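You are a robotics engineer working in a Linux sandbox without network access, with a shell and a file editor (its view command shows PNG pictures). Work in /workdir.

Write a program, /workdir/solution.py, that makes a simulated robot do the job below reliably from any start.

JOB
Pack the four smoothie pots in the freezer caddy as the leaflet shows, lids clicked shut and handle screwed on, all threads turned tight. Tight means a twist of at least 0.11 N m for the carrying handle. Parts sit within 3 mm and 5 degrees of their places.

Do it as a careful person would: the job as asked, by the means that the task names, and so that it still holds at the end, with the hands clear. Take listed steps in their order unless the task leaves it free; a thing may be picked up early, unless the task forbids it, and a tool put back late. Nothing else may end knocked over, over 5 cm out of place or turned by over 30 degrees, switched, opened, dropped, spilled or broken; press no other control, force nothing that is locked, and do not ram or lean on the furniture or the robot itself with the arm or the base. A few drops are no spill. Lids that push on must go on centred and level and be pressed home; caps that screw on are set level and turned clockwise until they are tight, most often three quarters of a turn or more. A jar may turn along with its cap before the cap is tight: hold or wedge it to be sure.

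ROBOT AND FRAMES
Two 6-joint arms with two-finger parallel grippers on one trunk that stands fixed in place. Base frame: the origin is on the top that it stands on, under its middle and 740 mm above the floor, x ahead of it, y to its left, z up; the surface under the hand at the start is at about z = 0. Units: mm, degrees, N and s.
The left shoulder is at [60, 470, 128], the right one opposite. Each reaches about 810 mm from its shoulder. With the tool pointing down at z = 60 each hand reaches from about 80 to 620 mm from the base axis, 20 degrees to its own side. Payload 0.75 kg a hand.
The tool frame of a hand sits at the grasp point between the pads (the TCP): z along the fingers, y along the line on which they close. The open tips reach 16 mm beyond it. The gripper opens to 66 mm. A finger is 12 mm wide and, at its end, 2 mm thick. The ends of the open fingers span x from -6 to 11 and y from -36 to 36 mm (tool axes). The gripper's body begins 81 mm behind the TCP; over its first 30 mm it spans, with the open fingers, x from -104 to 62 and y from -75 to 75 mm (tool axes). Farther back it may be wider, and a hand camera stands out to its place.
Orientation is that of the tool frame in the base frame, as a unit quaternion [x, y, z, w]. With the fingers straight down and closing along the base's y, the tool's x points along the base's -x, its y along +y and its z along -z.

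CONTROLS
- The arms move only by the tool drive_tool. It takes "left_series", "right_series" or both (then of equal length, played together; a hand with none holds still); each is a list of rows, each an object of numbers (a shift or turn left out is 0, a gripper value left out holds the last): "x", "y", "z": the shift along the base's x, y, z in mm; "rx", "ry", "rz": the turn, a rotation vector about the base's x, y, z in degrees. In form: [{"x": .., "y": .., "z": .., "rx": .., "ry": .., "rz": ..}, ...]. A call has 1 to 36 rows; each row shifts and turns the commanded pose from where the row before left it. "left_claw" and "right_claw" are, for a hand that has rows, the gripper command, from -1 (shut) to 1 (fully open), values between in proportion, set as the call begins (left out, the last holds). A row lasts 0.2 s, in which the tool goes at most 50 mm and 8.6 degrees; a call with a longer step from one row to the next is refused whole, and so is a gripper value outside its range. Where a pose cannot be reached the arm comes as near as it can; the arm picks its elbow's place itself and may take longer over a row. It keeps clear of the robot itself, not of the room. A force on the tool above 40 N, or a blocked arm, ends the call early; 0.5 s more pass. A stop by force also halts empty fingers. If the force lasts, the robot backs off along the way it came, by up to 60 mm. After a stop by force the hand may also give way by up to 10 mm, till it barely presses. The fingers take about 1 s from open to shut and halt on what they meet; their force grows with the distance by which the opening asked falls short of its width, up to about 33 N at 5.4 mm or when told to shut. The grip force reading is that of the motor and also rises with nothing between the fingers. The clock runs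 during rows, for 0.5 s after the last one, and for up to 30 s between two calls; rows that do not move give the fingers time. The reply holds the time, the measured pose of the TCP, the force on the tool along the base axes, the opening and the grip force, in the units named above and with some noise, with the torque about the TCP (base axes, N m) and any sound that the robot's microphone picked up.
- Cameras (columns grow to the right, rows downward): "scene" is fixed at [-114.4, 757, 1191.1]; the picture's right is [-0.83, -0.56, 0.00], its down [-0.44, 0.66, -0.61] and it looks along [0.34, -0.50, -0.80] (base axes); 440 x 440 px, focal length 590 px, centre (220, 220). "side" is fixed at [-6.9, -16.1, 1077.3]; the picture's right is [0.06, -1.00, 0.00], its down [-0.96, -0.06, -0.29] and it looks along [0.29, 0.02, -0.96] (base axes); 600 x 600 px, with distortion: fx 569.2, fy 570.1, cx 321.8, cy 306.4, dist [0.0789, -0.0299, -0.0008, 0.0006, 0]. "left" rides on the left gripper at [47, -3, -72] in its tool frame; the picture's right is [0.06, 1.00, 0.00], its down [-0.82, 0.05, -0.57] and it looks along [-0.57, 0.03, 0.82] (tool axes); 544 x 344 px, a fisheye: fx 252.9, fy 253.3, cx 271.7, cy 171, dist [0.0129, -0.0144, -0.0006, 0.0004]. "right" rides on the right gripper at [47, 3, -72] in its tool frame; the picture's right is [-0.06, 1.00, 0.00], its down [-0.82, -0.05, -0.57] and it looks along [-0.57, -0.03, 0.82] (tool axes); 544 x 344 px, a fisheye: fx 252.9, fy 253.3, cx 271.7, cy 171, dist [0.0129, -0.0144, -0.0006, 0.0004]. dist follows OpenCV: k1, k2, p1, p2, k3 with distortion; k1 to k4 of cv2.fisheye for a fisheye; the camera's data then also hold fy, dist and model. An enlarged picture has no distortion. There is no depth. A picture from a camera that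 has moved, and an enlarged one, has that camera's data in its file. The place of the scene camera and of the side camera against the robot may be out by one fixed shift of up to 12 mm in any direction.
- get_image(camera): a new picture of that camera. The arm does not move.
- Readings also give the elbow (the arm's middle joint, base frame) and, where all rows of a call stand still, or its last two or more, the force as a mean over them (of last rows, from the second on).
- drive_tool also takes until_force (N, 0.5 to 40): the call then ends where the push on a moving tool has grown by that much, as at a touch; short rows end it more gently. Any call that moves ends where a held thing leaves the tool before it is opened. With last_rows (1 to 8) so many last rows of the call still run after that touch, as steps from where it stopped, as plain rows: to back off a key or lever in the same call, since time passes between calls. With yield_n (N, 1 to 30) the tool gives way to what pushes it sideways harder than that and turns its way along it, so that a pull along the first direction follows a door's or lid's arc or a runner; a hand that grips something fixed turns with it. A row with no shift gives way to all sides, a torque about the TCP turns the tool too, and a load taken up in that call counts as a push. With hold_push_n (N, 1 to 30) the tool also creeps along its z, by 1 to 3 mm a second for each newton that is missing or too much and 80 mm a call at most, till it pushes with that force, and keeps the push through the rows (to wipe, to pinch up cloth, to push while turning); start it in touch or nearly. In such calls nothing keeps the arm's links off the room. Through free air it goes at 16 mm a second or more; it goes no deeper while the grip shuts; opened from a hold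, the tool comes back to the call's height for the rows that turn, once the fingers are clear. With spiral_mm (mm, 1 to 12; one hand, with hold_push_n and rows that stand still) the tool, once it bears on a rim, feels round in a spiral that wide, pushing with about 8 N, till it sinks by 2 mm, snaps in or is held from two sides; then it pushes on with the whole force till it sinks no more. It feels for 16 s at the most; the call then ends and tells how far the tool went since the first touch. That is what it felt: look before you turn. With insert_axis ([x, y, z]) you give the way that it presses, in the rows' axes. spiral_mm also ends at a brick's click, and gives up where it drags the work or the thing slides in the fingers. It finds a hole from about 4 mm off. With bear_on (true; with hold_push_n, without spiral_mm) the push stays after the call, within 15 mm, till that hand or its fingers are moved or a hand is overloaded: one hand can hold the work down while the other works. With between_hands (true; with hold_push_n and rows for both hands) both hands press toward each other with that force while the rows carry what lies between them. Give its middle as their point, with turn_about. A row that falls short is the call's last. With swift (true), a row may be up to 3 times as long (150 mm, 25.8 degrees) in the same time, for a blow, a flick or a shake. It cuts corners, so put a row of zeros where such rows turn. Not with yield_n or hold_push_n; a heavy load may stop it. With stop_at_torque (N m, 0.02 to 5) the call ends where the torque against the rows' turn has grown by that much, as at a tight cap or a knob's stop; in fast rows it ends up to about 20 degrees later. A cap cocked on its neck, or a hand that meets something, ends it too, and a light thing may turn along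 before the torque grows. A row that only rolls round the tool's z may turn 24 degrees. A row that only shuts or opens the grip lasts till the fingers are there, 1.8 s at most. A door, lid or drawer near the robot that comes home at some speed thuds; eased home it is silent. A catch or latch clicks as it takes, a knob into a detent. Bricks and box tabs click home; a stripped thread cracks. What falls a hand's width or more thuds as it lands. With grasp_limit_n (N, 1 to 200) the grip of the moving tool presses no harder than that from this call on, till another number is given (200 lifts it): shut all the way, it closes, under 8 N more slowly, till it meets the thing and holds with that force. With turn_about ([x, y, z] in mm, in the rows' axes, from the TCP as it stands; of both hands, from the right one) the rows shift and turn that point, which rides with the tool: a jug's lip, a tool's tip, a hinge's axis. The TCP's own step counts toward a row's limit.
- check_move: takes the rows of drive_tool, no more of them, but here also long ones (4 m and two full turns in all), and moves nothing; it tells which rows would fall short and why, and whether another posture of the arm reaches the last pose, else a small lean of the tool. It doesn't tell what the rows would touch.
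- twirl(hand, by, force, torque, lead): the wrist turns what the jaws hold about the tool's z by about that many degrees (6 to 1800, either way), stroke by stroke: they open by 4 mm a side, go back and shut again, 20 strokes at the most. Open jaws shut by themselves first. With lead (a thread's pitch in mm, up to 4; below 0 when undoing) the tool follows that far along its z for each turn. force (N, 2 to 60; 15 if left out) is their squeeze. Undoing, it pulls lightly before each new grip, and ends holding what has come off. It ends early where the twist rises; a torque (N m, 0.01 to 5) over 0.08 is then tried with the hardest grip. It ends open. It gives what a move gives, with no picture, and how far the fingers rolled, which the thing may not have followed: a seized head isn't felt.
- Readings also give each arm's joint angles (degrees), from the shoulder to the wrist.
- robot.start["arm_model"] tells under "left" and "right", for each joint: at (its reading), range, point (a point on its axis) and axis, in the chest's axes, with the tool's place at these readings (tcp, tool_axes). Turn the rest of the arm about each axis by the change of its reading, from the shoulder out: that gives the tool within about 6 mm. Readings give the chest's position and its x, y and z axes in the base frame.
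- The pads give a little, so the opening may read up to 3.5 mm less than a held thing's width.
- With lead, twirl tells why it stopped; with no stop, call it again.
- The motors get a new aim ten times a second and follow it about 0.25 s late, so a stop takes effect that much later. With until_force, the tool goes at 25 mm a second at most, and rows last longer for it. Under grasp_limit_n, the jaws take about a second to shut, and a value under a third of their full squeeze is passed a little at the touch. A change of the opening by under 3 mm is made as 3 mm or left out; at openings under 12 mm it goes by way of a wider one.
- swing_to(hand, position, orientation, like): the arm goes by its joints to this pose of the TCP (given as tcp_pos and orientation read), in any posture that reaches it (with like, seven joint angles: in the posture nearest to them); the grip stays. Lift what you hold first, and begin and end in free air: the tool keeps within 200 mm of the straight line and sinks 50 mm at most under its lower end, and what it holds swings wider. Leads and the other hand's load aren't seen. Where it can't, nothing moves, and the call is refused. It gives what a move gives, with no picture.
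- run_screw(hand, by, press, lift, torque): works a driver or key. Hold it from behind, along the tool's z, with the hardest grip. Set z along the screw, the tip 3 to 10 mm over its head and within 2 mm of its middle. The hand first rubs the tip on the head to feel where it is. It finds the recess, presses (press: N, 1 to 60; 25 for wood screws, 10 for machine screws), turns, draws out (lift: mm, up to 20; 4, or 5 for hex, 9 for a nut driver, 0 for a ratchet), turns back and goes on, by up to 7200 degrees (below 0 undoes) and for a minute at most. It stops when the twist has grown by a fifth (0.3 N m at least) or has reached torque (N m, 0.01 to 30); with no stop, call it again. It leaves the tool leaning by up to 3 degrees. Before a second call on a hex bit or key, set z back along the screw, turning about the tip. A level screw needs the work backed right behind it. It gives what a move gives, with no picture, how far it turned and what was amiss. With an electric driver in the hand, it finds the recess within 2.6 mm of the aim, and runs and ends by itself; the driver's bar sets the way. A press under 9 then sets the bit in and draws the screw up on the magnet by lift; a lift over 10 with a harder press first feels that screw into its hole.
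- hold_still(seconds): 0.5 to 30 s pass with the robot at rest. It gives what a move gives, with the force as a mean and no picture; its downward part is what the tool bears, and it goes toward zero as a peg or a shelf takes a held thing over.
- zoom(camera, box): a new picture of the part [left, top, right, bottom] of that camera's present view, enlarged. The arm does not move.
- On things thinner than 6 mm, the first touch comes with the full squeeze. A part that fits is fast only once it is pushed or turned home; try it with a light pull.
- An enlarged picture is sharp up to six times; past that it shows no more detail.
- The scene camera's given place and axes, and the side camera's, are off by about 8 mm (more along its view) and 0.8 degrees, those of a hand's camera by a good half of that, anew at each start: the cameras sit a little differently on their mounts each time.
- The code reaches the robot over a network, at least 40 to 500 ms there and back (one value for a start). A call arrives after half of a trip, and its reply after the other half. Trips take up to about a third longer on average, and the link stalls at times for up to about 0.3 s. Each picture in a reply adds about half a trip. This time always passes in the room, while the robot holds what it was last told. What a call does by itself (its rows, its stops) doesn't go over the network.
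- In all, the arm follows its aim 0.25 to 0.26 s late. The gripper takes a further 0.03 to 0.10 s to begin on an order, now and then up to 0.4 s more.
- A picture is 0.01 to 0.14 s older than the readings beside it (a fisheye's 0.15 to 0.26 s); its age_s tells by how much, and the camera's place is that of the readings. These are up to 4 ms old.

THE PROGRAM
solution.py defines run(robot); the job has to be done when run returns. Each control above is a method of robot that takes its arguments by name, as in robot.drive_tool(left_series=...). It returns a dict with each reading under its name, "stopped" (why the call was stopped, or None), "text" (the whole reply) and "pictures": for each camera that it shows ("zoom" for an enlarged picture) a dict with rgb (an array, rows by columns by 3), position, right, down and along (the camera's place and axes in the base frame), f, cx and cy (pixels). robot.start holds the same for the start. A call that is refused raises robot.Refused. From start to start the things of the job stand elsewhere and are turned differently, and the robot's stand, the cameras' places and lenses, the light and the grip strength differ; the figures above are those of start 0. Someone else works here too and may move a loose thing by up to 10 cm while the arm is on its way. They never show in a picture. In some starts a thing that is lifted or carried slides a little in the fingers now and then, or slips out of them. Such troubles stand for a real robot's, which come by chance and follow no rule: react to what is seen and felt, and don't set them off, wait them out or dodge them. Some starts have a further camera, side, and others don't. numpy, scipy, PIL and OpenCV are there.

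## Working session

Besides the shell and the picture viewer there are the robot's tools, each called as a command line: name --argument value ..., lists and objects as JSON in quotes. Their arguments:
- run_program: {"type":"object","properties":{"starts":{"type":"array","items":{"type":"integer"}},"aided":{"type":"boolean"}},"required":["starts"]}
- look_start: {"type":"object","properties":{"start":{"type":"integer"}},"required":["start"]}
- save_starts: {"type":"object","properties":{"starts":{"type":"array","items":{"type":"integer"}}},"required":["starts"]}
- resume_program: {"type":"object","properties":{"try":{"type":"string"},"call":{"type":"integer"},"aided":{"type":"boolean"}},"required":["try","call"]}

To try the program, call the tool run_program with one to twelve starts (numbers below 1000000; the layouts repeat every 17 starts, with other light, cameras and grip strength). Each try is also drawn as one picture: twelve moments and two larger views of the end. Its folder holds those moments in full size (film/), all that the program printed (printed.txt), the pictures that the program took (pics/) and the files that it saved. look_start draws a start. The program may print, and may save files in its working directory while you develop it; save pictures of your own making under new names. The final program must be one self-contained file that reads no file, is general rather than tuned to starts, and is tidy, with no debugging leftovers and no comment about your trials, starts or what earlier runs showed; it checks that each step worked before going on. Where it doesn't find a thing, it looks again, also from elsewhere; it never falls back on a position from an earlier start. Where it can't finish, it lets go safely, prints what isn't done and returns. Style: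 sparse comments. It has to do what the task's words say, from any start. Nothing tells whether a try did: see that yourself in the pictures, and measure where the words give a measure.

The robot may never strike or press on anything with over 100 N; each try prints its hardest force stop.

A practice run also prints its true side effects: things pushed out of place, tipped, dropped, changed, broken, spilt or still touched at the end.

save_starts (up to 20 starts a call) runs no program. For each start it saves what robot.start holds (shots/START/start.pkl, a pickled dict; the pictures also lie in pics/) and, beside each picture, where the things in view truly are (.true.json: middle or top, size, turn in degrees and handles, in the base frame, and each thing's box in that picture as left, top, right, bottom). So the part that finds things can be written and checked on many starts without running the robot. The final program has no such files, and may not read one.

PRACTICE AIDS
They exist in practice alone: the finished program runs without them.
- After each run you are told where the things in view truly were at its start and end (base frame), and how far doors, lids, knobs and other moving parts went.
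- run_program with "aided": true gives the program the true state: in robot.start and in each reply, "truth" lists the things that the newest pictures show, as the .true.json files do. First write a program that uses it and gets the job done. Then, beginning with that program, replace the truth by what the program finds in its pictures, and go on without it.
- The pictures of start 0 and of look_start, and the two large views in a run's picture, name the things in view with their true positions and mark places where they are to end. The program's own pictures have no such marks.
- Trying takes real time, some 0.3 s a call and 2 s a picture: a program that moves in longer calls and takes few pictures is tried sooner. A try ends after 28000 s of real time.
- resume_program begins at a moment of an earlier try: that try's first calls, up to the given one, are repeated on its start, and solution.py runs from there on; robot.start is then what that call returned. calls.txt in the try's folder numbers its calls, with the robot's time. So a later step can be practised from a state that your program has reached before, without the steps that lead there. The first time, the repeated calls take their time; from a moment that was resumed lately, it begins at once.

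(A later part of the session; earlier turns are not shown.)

View /tmp/m.png

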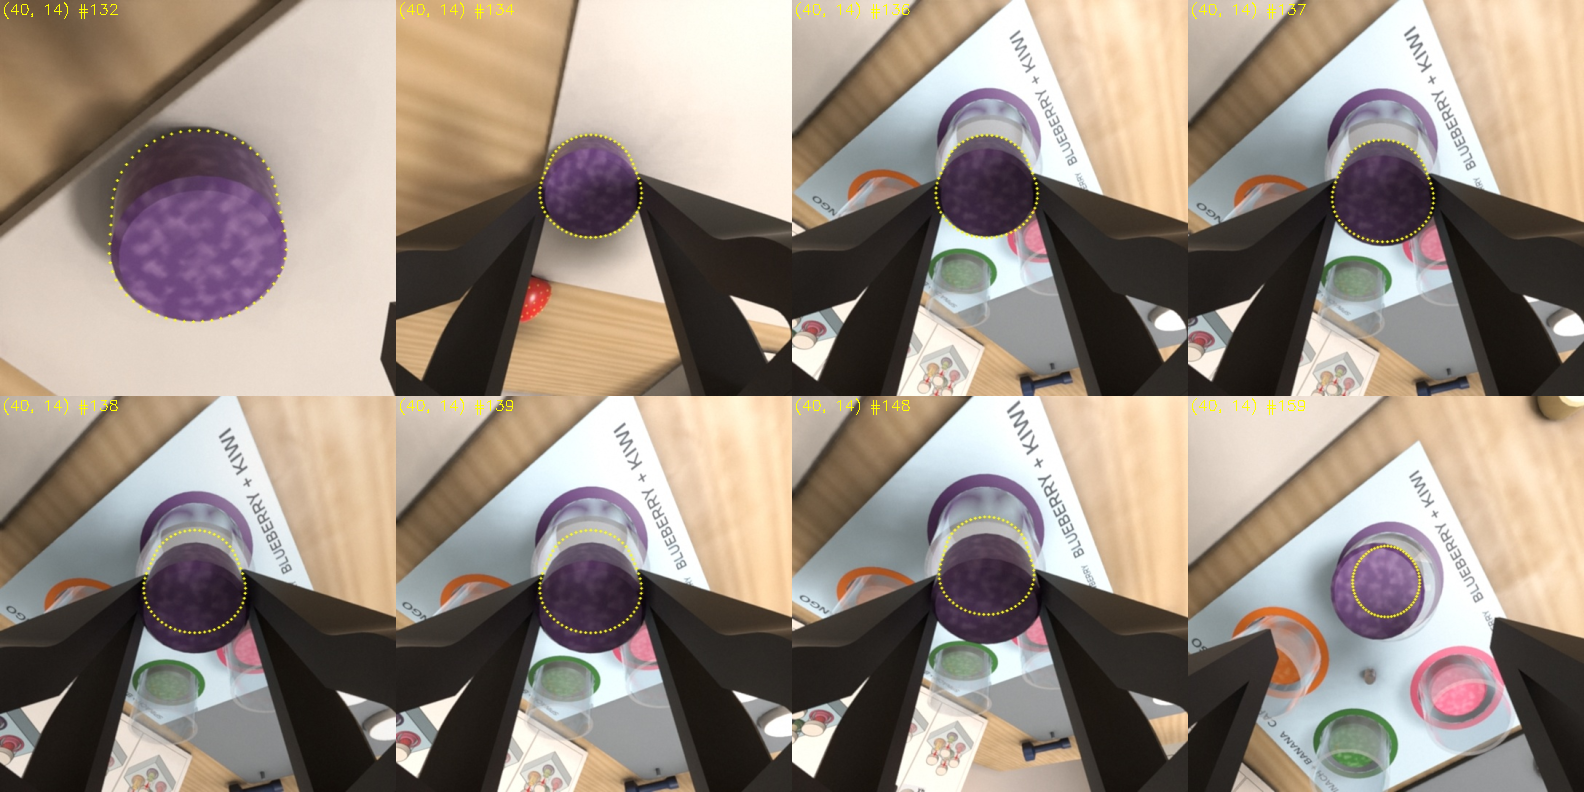

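```bash
cd /workdir; wc -l src/*.py; cat src/a_base.py src/b_arm.py
```

```text
   207 src/a_base.py
   324 src/b_arm.py
   120 src/c_caddy.py
   149 src/d_spot.py
   299 src/e_fit.py
   134 src/f_room.py
   147 src/g_setup.py
   138 src/h_find.py
   220 src/i_hands.py
   156 src/j_place.py
   290 src/k_job.py
  2184 total
import re
import time
from functools import cached_property, lru_cache, partial
from itertools import product

import cv2
import numpy as np
from scipy import ndimage
from scipy.optimize import least_squares
from scipy.spatial.transform import Rotation

UP = np.array([0.0, 0.0, 1.0])
DOWN = np.diag([-1.0, 1.0, -1.0])
JOINTS = [0, 1, 3, 4, 5, 6]
OPEN = 66.0
TIP = 16.0
TAPER = 0.54
FINGER_LINE = np.array([2.3, 0.0, 0.0])


class Trouble(Exception):
    """A step that could not be done."""


# ---------------------------------------------------------------- geometry

def norm(v):
    return np.linalg.norm(v, axis=-1)


def unit(v):
    return np.asarray(v, float) / (norm(v)[..., None] + 1e-12)


def turn(vector):
    return cv2.Rodrigues(np.radians(np.asarray(vector, float)))[0]


def yawed(angle):
    return turn(UP * angle)


def rotvec(rot):
    return Rotation.from_matrix(rot).as_rotvec(degrees=True)


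def angle_between(a, b):
    return np.degrees(np.arccos(np.clip(unit(a) @ unit(b), -1, 1)))


def bearing(v):
    return np.degrees(np.arctan2(v[1], v[0]))


def wrap(angle, period=360):
    return (angle + period / 2) % period - period / 2


def swing(a, b):
    """The shortest rotation that takes direction a to direction b."""
    axis = np.cross(a, b)
    return turn(unit(axis if norm(axis) > 1e-9 else np.cross(a, [1, 0.3, 0])) * angle_between(a, b))


def frame(rot=np.eye(3), pos=(0, 0, 0)):
    out = np.eye(4)
    out[:3, :3], out[:3, 3] = rot, pos
    return out


def inverse(pose):
    return frame(pose[:3, :3].T, -pose[:3, :3].T @ pose[:3, 3])


def carry(pose, points):
    return np.asarray(points, float) @ pose[:3, :3].T + pose[:3, 3]


def moved(pose, shift=(0, 0, 0), rotation=(0, 0, 0)):
    return frame(turn(rotation) @ pose[:3, :3], pose[:3, 3] + shift)


def difference(a, b):
    """The shift and turn, in base axes, that lead from pose b to pose a."""
    return np.r_[a[:3, 3] - b[:3, 3], rotvec(a[:3, :3] @ b[:3, :3].T)]


def squared(axes):
    u, _, v = np.linalg.svd(np.array(axes, float).T)
    return u @ v


def circle(radius, z=0.0, count=48):
    a = np.arange(count) * 2 * np.pi / count
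    return np.c_[radius * np.cos(a), radius * np.sin(a), np.full(count, float(z))]


def block(xs, ys, zs):
    return np.array([[x, y, z] for x in xs for y in ys for z in zs], float)


def finger_points(width, side):
    """Corners of one finger in the tool frame."""
    rings = [(TIP, 6, 0, 1.5), (-26, 23, 3, 25), (-53, 35, 5, 26), (-81, 25, 5, 26)]
    return np.array([[x * half, side * (width / 2 + y), z]
                     for z, half, *ys in rings for x in (-1, 1) for y in ys])


@lru_cache
def finger_end(width, side):
    """Points over the tapered end of one finger, more exactly."""
    return np.array([[x * half, side * (width / 2 + y), TIP - d] for d in range(43)
                     for half, y in ((6 + 0.405 * d, 0), (5, 2 + TAPER * d)) for x in (-1, 0, 1)])


# ---------------------------------------------------------------- pictures

def chroma(rgb):
    """Log of red and of blue over green: shade leaves them nearly alone."""
    log = np.log(rgb.astype(np.float32) + 8)
    return np.stack([log[..., 0] - log[..., 1], log[..., 2] - log[..., 1]], -1)


class View:
    """A picture with its camera's pose in the base frame."""

    def __init__(self, picture, pose, tool=None, width=OPEN):
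        self.data, self.pose, self.tool, self.width = picture, pose, tool, width
        self.rgb, self.cast, self.weighted = picture.get("rgb"), np.zeros(2), {}

    @cached_property
    def tones(self):
        """Chroma without the camera's colour cast, and a little of the brightness."""
        brightness = np.log(self.rgb[..., 1:2].astype(np.float32) + 8)
        return np.concatenate([chroma(self.rgb) - self.cast, 0.3 * brightness], -1).astype(np.float32)

    def pixels(self, local):
        d = self.data
        r = norm(local[..., :2]) + 1e-9
        if d.get("model") == "fisheye":
            a = np.minimum(np.arctan2(r, local[..., 2]), 1.5)
            scale = a * (1 + sum(k * a ** (2 * i + 2) for i, k in enumerate(d["dist"]))) / r
        else:
            scale = 1 / np.maximum(local[..., 2], 1e-3)
        return local[..., :2] * scale[..., None] * [d["f"], d.get("fy", d["f"])] + [d["cx"], d["cy"]]

    def project(self, points):
        return self.pixels(carry(inverse(self.pose), points))

    def rays(self, uv):
        """Directions in the camera's frame; for enlarged pictures."""
        xy = (np.asarray(uv, float) - [self.data["cx"], self.data["cy"]]) / self.data["f"]
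        return np.concatenate([xy, np.ones_like(xy[..., :1])], -1)

    @cached_property
    def free(self):
        """1 where the picture shows the scene, 0 on the fingers and outside the lens."""
        mask = np.ones(self.rgb.shape[:2], np.uint8)
        if self.data.get("model") == "fisheye":
            v, u = np.indices(mask.shape)
            mask[np.hypot(u - self.data["cx"], v - self.data["cy"]) > self.data["f"] * 1.02] = 0
        for side in (-1, 1):
            corners = finger_points(self.width, side)[:12]
            t = np.linspace(0, 1, 6)[:, None, None]
            edges = np.concatenate([corners[a:a + 4] * (1 - t) + corners[a + 4:a + 8] * t for a in (0, 4)])
            uv = np.clip(self.project(carry(self.tool, edges.reshape(-1, 3))), -4000, 4000)
            cv2.fillConvexPoly(mask, cv2.convexHull(uv.round().astype(np.int32)), 0)
        return cv2.erode(mask, np.ones((3, 3), np.uint8), iterations=int(1 + self.data["f"] / 120)).astype(np.float32)


def sample(image, uv):
    uv = (np.clip(uv, -1e4, 1e4) - 0.5).astype(np.float32)
    return cv2.remap(image, uv[..., 0], uv[..., 1], cv2.INTER_LINEAR)


def ground(centre, half, step, z):
    """A square grid of points on a level plane."""
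    g = np.arange(-half, half + step / 2, step)
    x, y = np.meshgrid(centre[0] + g, centre[1] + g, indexing="ij")
    return np.stack([x, y, np.full_like(x, z)], -1)


def outward(view, points, tangents, outs):
    """Pixels of contour points, and the picture's normals there."""
    uv = view.project(points)
    along = view.project(points + 0.1 * tangents) - uv
    normals = unit(np.c_[along[:, 1], -along[:, 0]])
    return uv, normals * np.sign(((view.project(points + 0.1 * outs) - uv) * normals).sum(1))[:, None]


def slopes(image, free, uv, normals, reach, blur=0.9):
    """Along each normal: how fast a grey image falls, or a colour image changes."""
    steps = np.arange(-reach - 2, reach + 2.01, 0.5)
    lines = uv[:, None] + steps[None, :, None] * normals[:, None]
    fall = -2 * ndimage.gaussian_filter1d(sample(image, lines), 2 * blur, axis=1, order=1, mode="nearest")
    if fall.ndim == 3:
        fall = norm(fall)
    return steps, fall * (ndimage.minimum_filter1d(sample(free, lines), 9, axis=1) > 0.99)


def find_edges(image, free, uv, normals, reach, floor, blur=0.9):
    """Follows each normal to the best edge nearby; gives the points and which are sound."""
    steps, fall = slopes(image, free, uv, normals, reach, blur)
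    best = np.argmax((fall * np.exp(-0.5 * (steps / reach) ** 2))[:, 4:-4], 1) + 4
    before, at, after = (fall[np.arange(len(uv)), best + i] for i in (-1, 0, 1))
    offset = steps[best] + np.clip(0.25 * (after - before) / np.maximum(2 * at - before - after, 1e-9), -1, 1)
    return uv + offset[:, None] * normals, (at > floor) & (before > 0) & (after > 0)


# ---------------------------------------------------------------- arms

WRIST = np.array([0.0, 0.0, -200.0])
CRANK = 11.3
STIFFNESS = np.array([0.75, 4.6, 4.0, 0.18, 0.65, 0.18])
STILL = np.zeros(6)
FEWEST_FIRST = sorted(np.ndindex(*[2] * 6), key=lambda moving: np.dot(moving, [1, 2, 2.2, 1.2, 1.1, 0.5]))


class Arm:
    """One arm: its kinematics, its calibration, and moves that allow for the joints' friction."""

    def __init__(self, robot, side):
        self.robot, self.side = robot, side
        start = robot.start
        model = start["arm_model"][side]
        chest = np.round(start["chest position"])
        self.at = np.array(model["at"])[JOINTS]
        self.limits = np.array(model["range"])[JOINTS]
        self.points = np.array(model["point"])[JOINTS] + chest
        self.axes = unit(np.array(model["axis"])[JOINTS])
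        self.home = frame(squared(model["tool_axes"]), model["tcp"] + chest)
        self.shoulder = self.points[1]
        self.sign = np.sign(self.shoulder[1])
        self.spin = np.sign(self.axes[5] @ self.home[:3, 2])
        self.lens = {k: v for k, v in start["pictures"][side].items() if k != "rgb"}
        self.given_mount = inverse(self.home) @ self.given_pose(self.lens)
        self.mount = self.given_mount
        self.offset, self.flange = np.zeros(6), frame(pos=FINGER_LINE)
        self.trim = np.zeros((2, 6))
        self.aim, self.cast = None, np.zeros(2)
        self.load, self.sounds = None, []
        self.take(start)

    @staticmethod
    def given_pose(picture):
        return frame(squared([picture[k] for k in ("right", "down", "along")]), picture["position"])

    def chain(self, q):
        pose, points, axes = np.eye(4), [], []
        for point, axis, angle in zip(self.points, self.axes, q - self.at):
            points.append(carry(pose, point))
            axes.append(pose[:3, :3] @ axis)
            rot = turn(axis * angle)
            pose = pose @ frame(rot, point - rot @ point)
        return pose @ self.home, np.array(points), np.array(axes)

    def jacobian(self, q):
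        pose, points, axes = self.chain(q)
        return pose, np.r_[np.radians(np.cross(axes, pose[:3, 3] - points)).T, axes.T]

    def joints_for(self, pose, q):
        for _ in range(25):
            now, jac = self.jacobian(q)
            step = np.linalg.solve(jac.T @ jac + 1e-6 * np.eye(6), jac.T @ difference(pose, now))
            q = q + step * min(1, 20 / (abs(step).max() + 1e-9))
            if abs(step).max() < 2e-3:
                return q
        return None

    def true_pose(self, q):
        return self.chain(q + self.offset)[0] @ self.flange

    @property
    def pose(self):
        return self.true_pose(self.q)

    def azimuth(self, point):
        return bearing(point[:2] - self.shoulder[:2])

    def posed(self, point, yaw=0.0, lean=0.0):
        """A tool pose with the fingers leaning outward, turned by yaw from the arm's plane."""
        return frame(yawed(self.azimuth(np.asarray(point)) + yaw) @ turn([0, -lean, 0]) @ DOWN, point)

    def rough_joints(self, pose):
        wrist = carry(pose, WRIST) - self.shoulder
        upper, fore, span = norm(self.points[2] - self.shoulder), norm(self.points[4] - self.points[2]), norm(wrist)
        lift, bend = (np.degrees(np.arccos(np.clip((a * a + span * span - b * b) / (2 * a * span), -1, 1)))
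                      for a, b in ((upper, fore), (fore, upper)))
        q = np.array([-self.sign * bearing(wrist), angle_between(wrist, UP) - lift - CRANK, lift + bend + CRANK, 0, 0, 0])
        straight, _, axes = self.chain(q)
        roll, pitch, spin = np.sign((axes[3:] @ straight[:3, :3])[[0, 1, 2], [2, 1, 2]])
        rot = straight[:3, :3].T @ pose[:3, :3]
        q[3:] = (roll * bearing(pitch * rot[:2, 2]), angle_between(rot[:, 2], UP),
                 spin * bearing(pitch * rot[2, :2] * [-1, 1]))
        return q

    def shoulder_gap(self, pose):
        """About how far the fingers stay from where the robot stops them short of its shoulder."""
        return norm(carry(pose, block([0], [-32, 32], [-28])) - (*self.shoulder[:2], 19)).min() - 153

    def solve(self, pose):
        """Joint readings at which the tool is truly at this pose, or None."""
        pose = pose @ inverse(self.flange)
        if norm(carry(pose, WRIST) - self.shoulder) > 598 or self.shoulder_gap(pose) < -3:
            return None
        q = self.rough_joints(pose)
        if q[4] < 12 or abs(q[3]) > 110:
            return None
        q = self.joints_for(pose, q)
        if q is None:
            return None
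        q = q - self.offset
        return q if (q > self.limits[:, 0] + 6).all() and (q < self.limits[:, 1] - 6).all() else None

    def call(self, control, **arguments):
        try:
            return getattr(self.robot, control)(**arguments)
        except self.robot.Refused as refusal:
            self.aim = None
            raise Trouble("%s was refused: %s" % (control, refusal)) from None

    def take(self, reply):
        self.reply, self.at_rest = reply, False
        self.twist = reply[self.side + "_moment"][2]
        self.width = reply[self.side + "_width"]
        self.force = np.array(reply[self.side + "_contact_force"])
        self.sounds += re.findall(r"heard: (.*)", reply.get("text", ""))
        q = np.array(reply[self.side + "_joint angles"])[JOINTS]
        pose, jac = self.jacobian(q)
        miss = reply[self.side + "_tcp_pos"] - pose[:3, 3]
        self.q = q + jac[:3].T @ np.linalg.solve(jac[:3] @ jac[:3].T + 25 * np.eye(3), miss)
        return reply

    def lag(self, q, heading):
        """How far the command must lead each joint that moves this way."""
        pose, points, _ = self.chain(q)
        out = unit(np.r_[points[4, :2] - self.shoulder[:2], 0])
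        wrist = (points[4] - self.shoulder) @ out
        forearm = (points[4] - points[2]) @ out
        hand = (pose[:3, 3] - points[4]) @ out
        rising = np.array([0.2, 0.3 - 0.0011 * wrist, 0.1 - 0.0003 * forearm, 0.2, 0.15 - 0.0005 * hand, 0.15])
        falling = np.array([-0.2, -0.45 - 0.0046 * wrist, -0.3 - 0.0017 * forearm, -0.2, -0.25 - 0.002 * hand, -0.15])
        rising, falling = rising + self.trim[0], falling + self.trim[1]
        return (rising + falling) / 2 + heading * (rising - falling) / 2

    def drive(self, rows, claw=None, backing=False, **options):
        keys = ("x", "y", "z", "rx", "ry", "rz")
        options[self.side + "_series"] = [dict(zip(keys, map(float, row))) for row in rows]
        if claw is not None:
            options[self.side + "_claw"] = float(np.clip(2 * claw / OPEN - 1, -1, 1))
        stopped = self.take(self.call("drive_tool", **options))["stopped"]
        if stopped or "out of reach" in self.reply["text"]:
            self.aim = None
        if stopped and not ("stop_at_torque" in options and "torque" in stopped):
            raise Trouble("the %s arm was stopped: %s" % (self.side, stopped))
        if "meet the robot's body" in self.reply["text"] and not backing:
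            self.back_out()
            raise Trouble("the %s arm came too near the robot's body" % self.side)

    def back_out(self):
        self.drive([np.r_[-8 * self.pose[:3, 2], 0, 0, 0]] * 4 + [STILL], backing=True)

    def jaws(self, width, **options):
        self.drive([STILL], width, **options)
        self.drive([STILL] * 2)

    def anchor(self):
        """Gives the arm a known command where it stands; backs out first if that is too near the robot's body."""
        for backed in range(5):
            aim = self.q + self.lag(self.q, 0)
            pose = self.chain(aim)[0]
            try:
                self.take(self.call("swing_to", hand=self.side, position=pose[:3, 3].tolist(), like=np.insert(aim, 2, 0).tolist(),
                                    orientation=Rotation.from_matrix(pose[:3, :3]).as_quat().tolist()))
                self.aim = aim
                break
            except Trouble:
                self.back_out()
        if backed:
            raise Trouble("the %s arm came too near the robot's body" % self.side)

    def route(self, begin, goal, speed):
        """Joint waypoints, one for each row, to the joints goal; reach and height change evenly."""
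        first, last = self.true_pose(begin), self.true_pose(goal)
        ends = [p[:3, 3] - self.shoulder for p in (first, last)]
        gap = difference(last, first)
        count = int(np.ceil(max(norm(gap[:3]) / speed, norm(gap[3:]) / 6, abs(goal - begin).max() / 6, 1)))
        path = []
        for t in np.arange(1, count) / count:
            q = begin + t * (goal - begin)
            pose = self.true_pose(q)
            reach = norm(ends[0][:2]) * (1 - t) + norm(ends[1][:2]) * t
            pose[:2, 3] = self.shoulder[:2] + reach * unit(pose[:2, 3] - self.shoulder[:2])
            pose[2, 3] = first[2, 3] * (1 - t) + last[2, 3] * t
            better = self.solve(pose)
            path.append(q if better is None or abs(better - q).max() > 40 else better)
        return path + [goal]

    def command(self, aims, claw=None):
        """Sends the arm through these joint commands, a row or more for each."""
        if self.aim is None:
            self.anchor()
        rows, last = [], self.chain(self.aim)[0]
        for aim in aims:
            pose = self.chain(aim)[0]
            step = difference(pose, last)
            parts = int(max(norm(step[:3]) / 48, norm(step[3:]) / 8.4)) + 1
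            rows += [step / parts] * parts
            last = pose
        self.aim = aims[-1]
        for i in range(0, len(rows), 36):
            self.drive(rows[i:i + 36], claw)

    def go(self, pose, speed=30.0, claw=None, rest=2):
        """Moves the tool to a true pose at about speed mm a row."""
        goal = self.solve(pose)
        if goal is None:
            raise Trouble("a pose is out of the %s arm's reach" % self.side)
        self.go_joints(goal, speed, claw, rest)

    def go_joints(self, goal, speed, claw=None, rest=2):
        """After the rest the command eases to where friction holds every joint still."""
        begin = previous = self.q
        aims, heading = [], np.zeros(6)
        for q in self.route(begin, goal, speed):
            heading = np.where(abs(q - previous) > 0.02, np.sign(q - previous), heading)
            aims.append(q + self.lag(q, heading))
            previous = q
        self.command(aims + aims[-1:] * rest + [goal + self.lag(goal, 0)] * (rest > 0), claw)
        trace(self, begin, goal, aims[-1], heading)  #dev
        if rest and abs(goal - self.q).max() > 4:
            self.aim = None
        elif rest:
            miss = np.clip(goal - self.q, -0.6, 0.6) * (heading != 0) * (abs(goal - self.q) < 2)
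            self.trim = np.clip(self.trim + miss * (0.1 + 0.12 * np.array([heading > 0, heading < 0])), -0.9, 0.9)

    def settle(self, pose, across, along, tries, level=0.7):
        """Corrects the pose till it is this close, moving as few joints as will do."""
        limits = np.array([across, across, along, level, level, 1.5])
        for left in range(tries, -1, -1):
            miss = difference(pose, self.pose)
            if norm(miss[:2]) < across and (abs(miss) < limits).all() or not left:
                return miss
            jac = self.jacobian(self.q)[1] / limits[:, None]
            for moving in FEWEST_FIRST:
                step = np.linalg.lstsq(jac * moving, miss / limits, rcond=1e-6)[0]
                rest = miss / limits - jac @ step
                if norm(rest[:2]) < 0.6 and abs(rest).max() < 0.9:
                    break
            if abs(step).max() > 4:
                self.go(pose, 8)
            else:
                self.go_joints(self.q + step, 8)

    def unstick(self):
        """Brings the joints back into the range in which poses can be solved."""
        if self.solve(self.pose) is None:
            q = np.clip(self.q, self.limits[:, 0] + 10, self.limits[:, 1] - 10)
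            q[3:5] = np.clip(q[3:5], (-105, 15), (105, 115))
            self.go_joints(q, 10)

    def bear_down(self, q, force):
        """Leads the joints beyond q, where the fingertips touch, so that they press straight down."""
        pose, points, axes = self.chain(q)
        lead = np.cross(axes, carry(pose, [0, 0, TIP]) - points) @ -UP * force / 1000 / STIFFNESS
        aim = q + lead + self.lag(q, np.clip(lead / [0.5, 0.1, 0.1, 0.5, 0.5, 0.5], -1, 1))
        self.command(list(np.linspace(aim if self.aim is None else self.aim, aim, 5)[1:]) + [aim] * 2)

    def roll(self, by, step, rest=0, **options):
        """Turns the last joint alone, clockwise about the tool's z; tells whether it went all the way."""
        count = int(np.ceil(abs(by) / step))
        axis = self.chain(self.q if self.aim is None else self.aim)[0][:3, 2]
        rows = [np.r_[0, 0, 0, axis * by / count]] * count + [STILL] * rest
        for i in range(0, len(rows), 36):
            self.drive(rows[i:i + 36], **options)
            if self.reply["stopped"]:
                return False
        if self.aim is not None:
            self.aim = self.aim + np.eye(6)[5] * by * self.spin
        return True

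    def look(self, points=None, box=None):
        """A picture from the hand camera, enlarged to these points or this box if given."""
        if points is not None:
            uv = View(self.lens, self.pose @ self.mount).project(points)
            size = np.array([2 * self.lens["cx"], 2 * self.lens["cy"]]).round() - 2
            side = np.clip(np.ptp(uv, axis=0).max() + 8, 60, size[1])
            corner = np.clip((uv.min(0) + uv.max(0) - side) / 2, 0, size - side)
            box = np.r_[corner, corner + side]
        if not self.at_rest:
            # A picture is older than the pose given with it.
            time.sleep(0.4)
            self.at_rest = True
        if box is None:
            picture = self.call("get_image", camera=self.side)["pictures"][self.side]
        else:
            picture = self.call("zoom", camera=self.side, box=[int(v) for v in box])["pictures"]["zoom"]
        q = self.joints_for(self.given_pose(picture) @ inverse(self.given_mount), self.q)
        view = View(picture, None, None, self.width)
        view.q = self.q = self.q if q is None else q
        return self.placed(view)

    def placed(self, view):
        view.tool = self.true_pose(view.q)
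        view.pose, view.cast = view.tool @ self.mount, self.cast
        return view

    def find_fingertips(self, views):
        """Sets the camera's place on the hand from where the open fingertips show."""
        bright = np.max([v.rgb.max(2) for v in views], 0).astype(np.float32)
        probe = View(views[0].data, self.mount)
        rays = []
        for side in (-1, 1):
            corner = np.array([6, side * (OPEN / 2 + 0.35), TIP])
            middle = probe.project(np.array([6.0, 0, TIP]))[0]
            dark = bright < 0.5 * np.median(bright[:40]) + 15
            dark[:, slice(int(middle), None) if side < 0 else slice(0, int(middle))] = False
            labels, _ = ndimage.label(ndimage.binary_opening(dark, iterations=1))
            sizes = np.bincount(labels.ravel())[1:]
            if not len(sizes):
                return False
            v, u = np.nonzero(labels == 1 + sizes.argmax())
            best = np.argsort(v + 0.45 * side * u)[:4]
            uv = np.array([u[best].mean(), v[best].mean()]) + 0.5
            if norm(uv - probe.project(corner)) > 0.2 * probe.data["f"]:
                return False
            rays.append((self.mount[:3, :3] @ unit(probe.rays(uv)), corner))
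        across = [np.eye(3) - np.outer(ray, ray) for ray, _ in rays]
        place = np.linalg.solve(sum(across), sum(a @ corner for a, (_, corner) in zip(across, rays)))
        self.mount = frame(self.mount[:3, :3], place)
        return True
```

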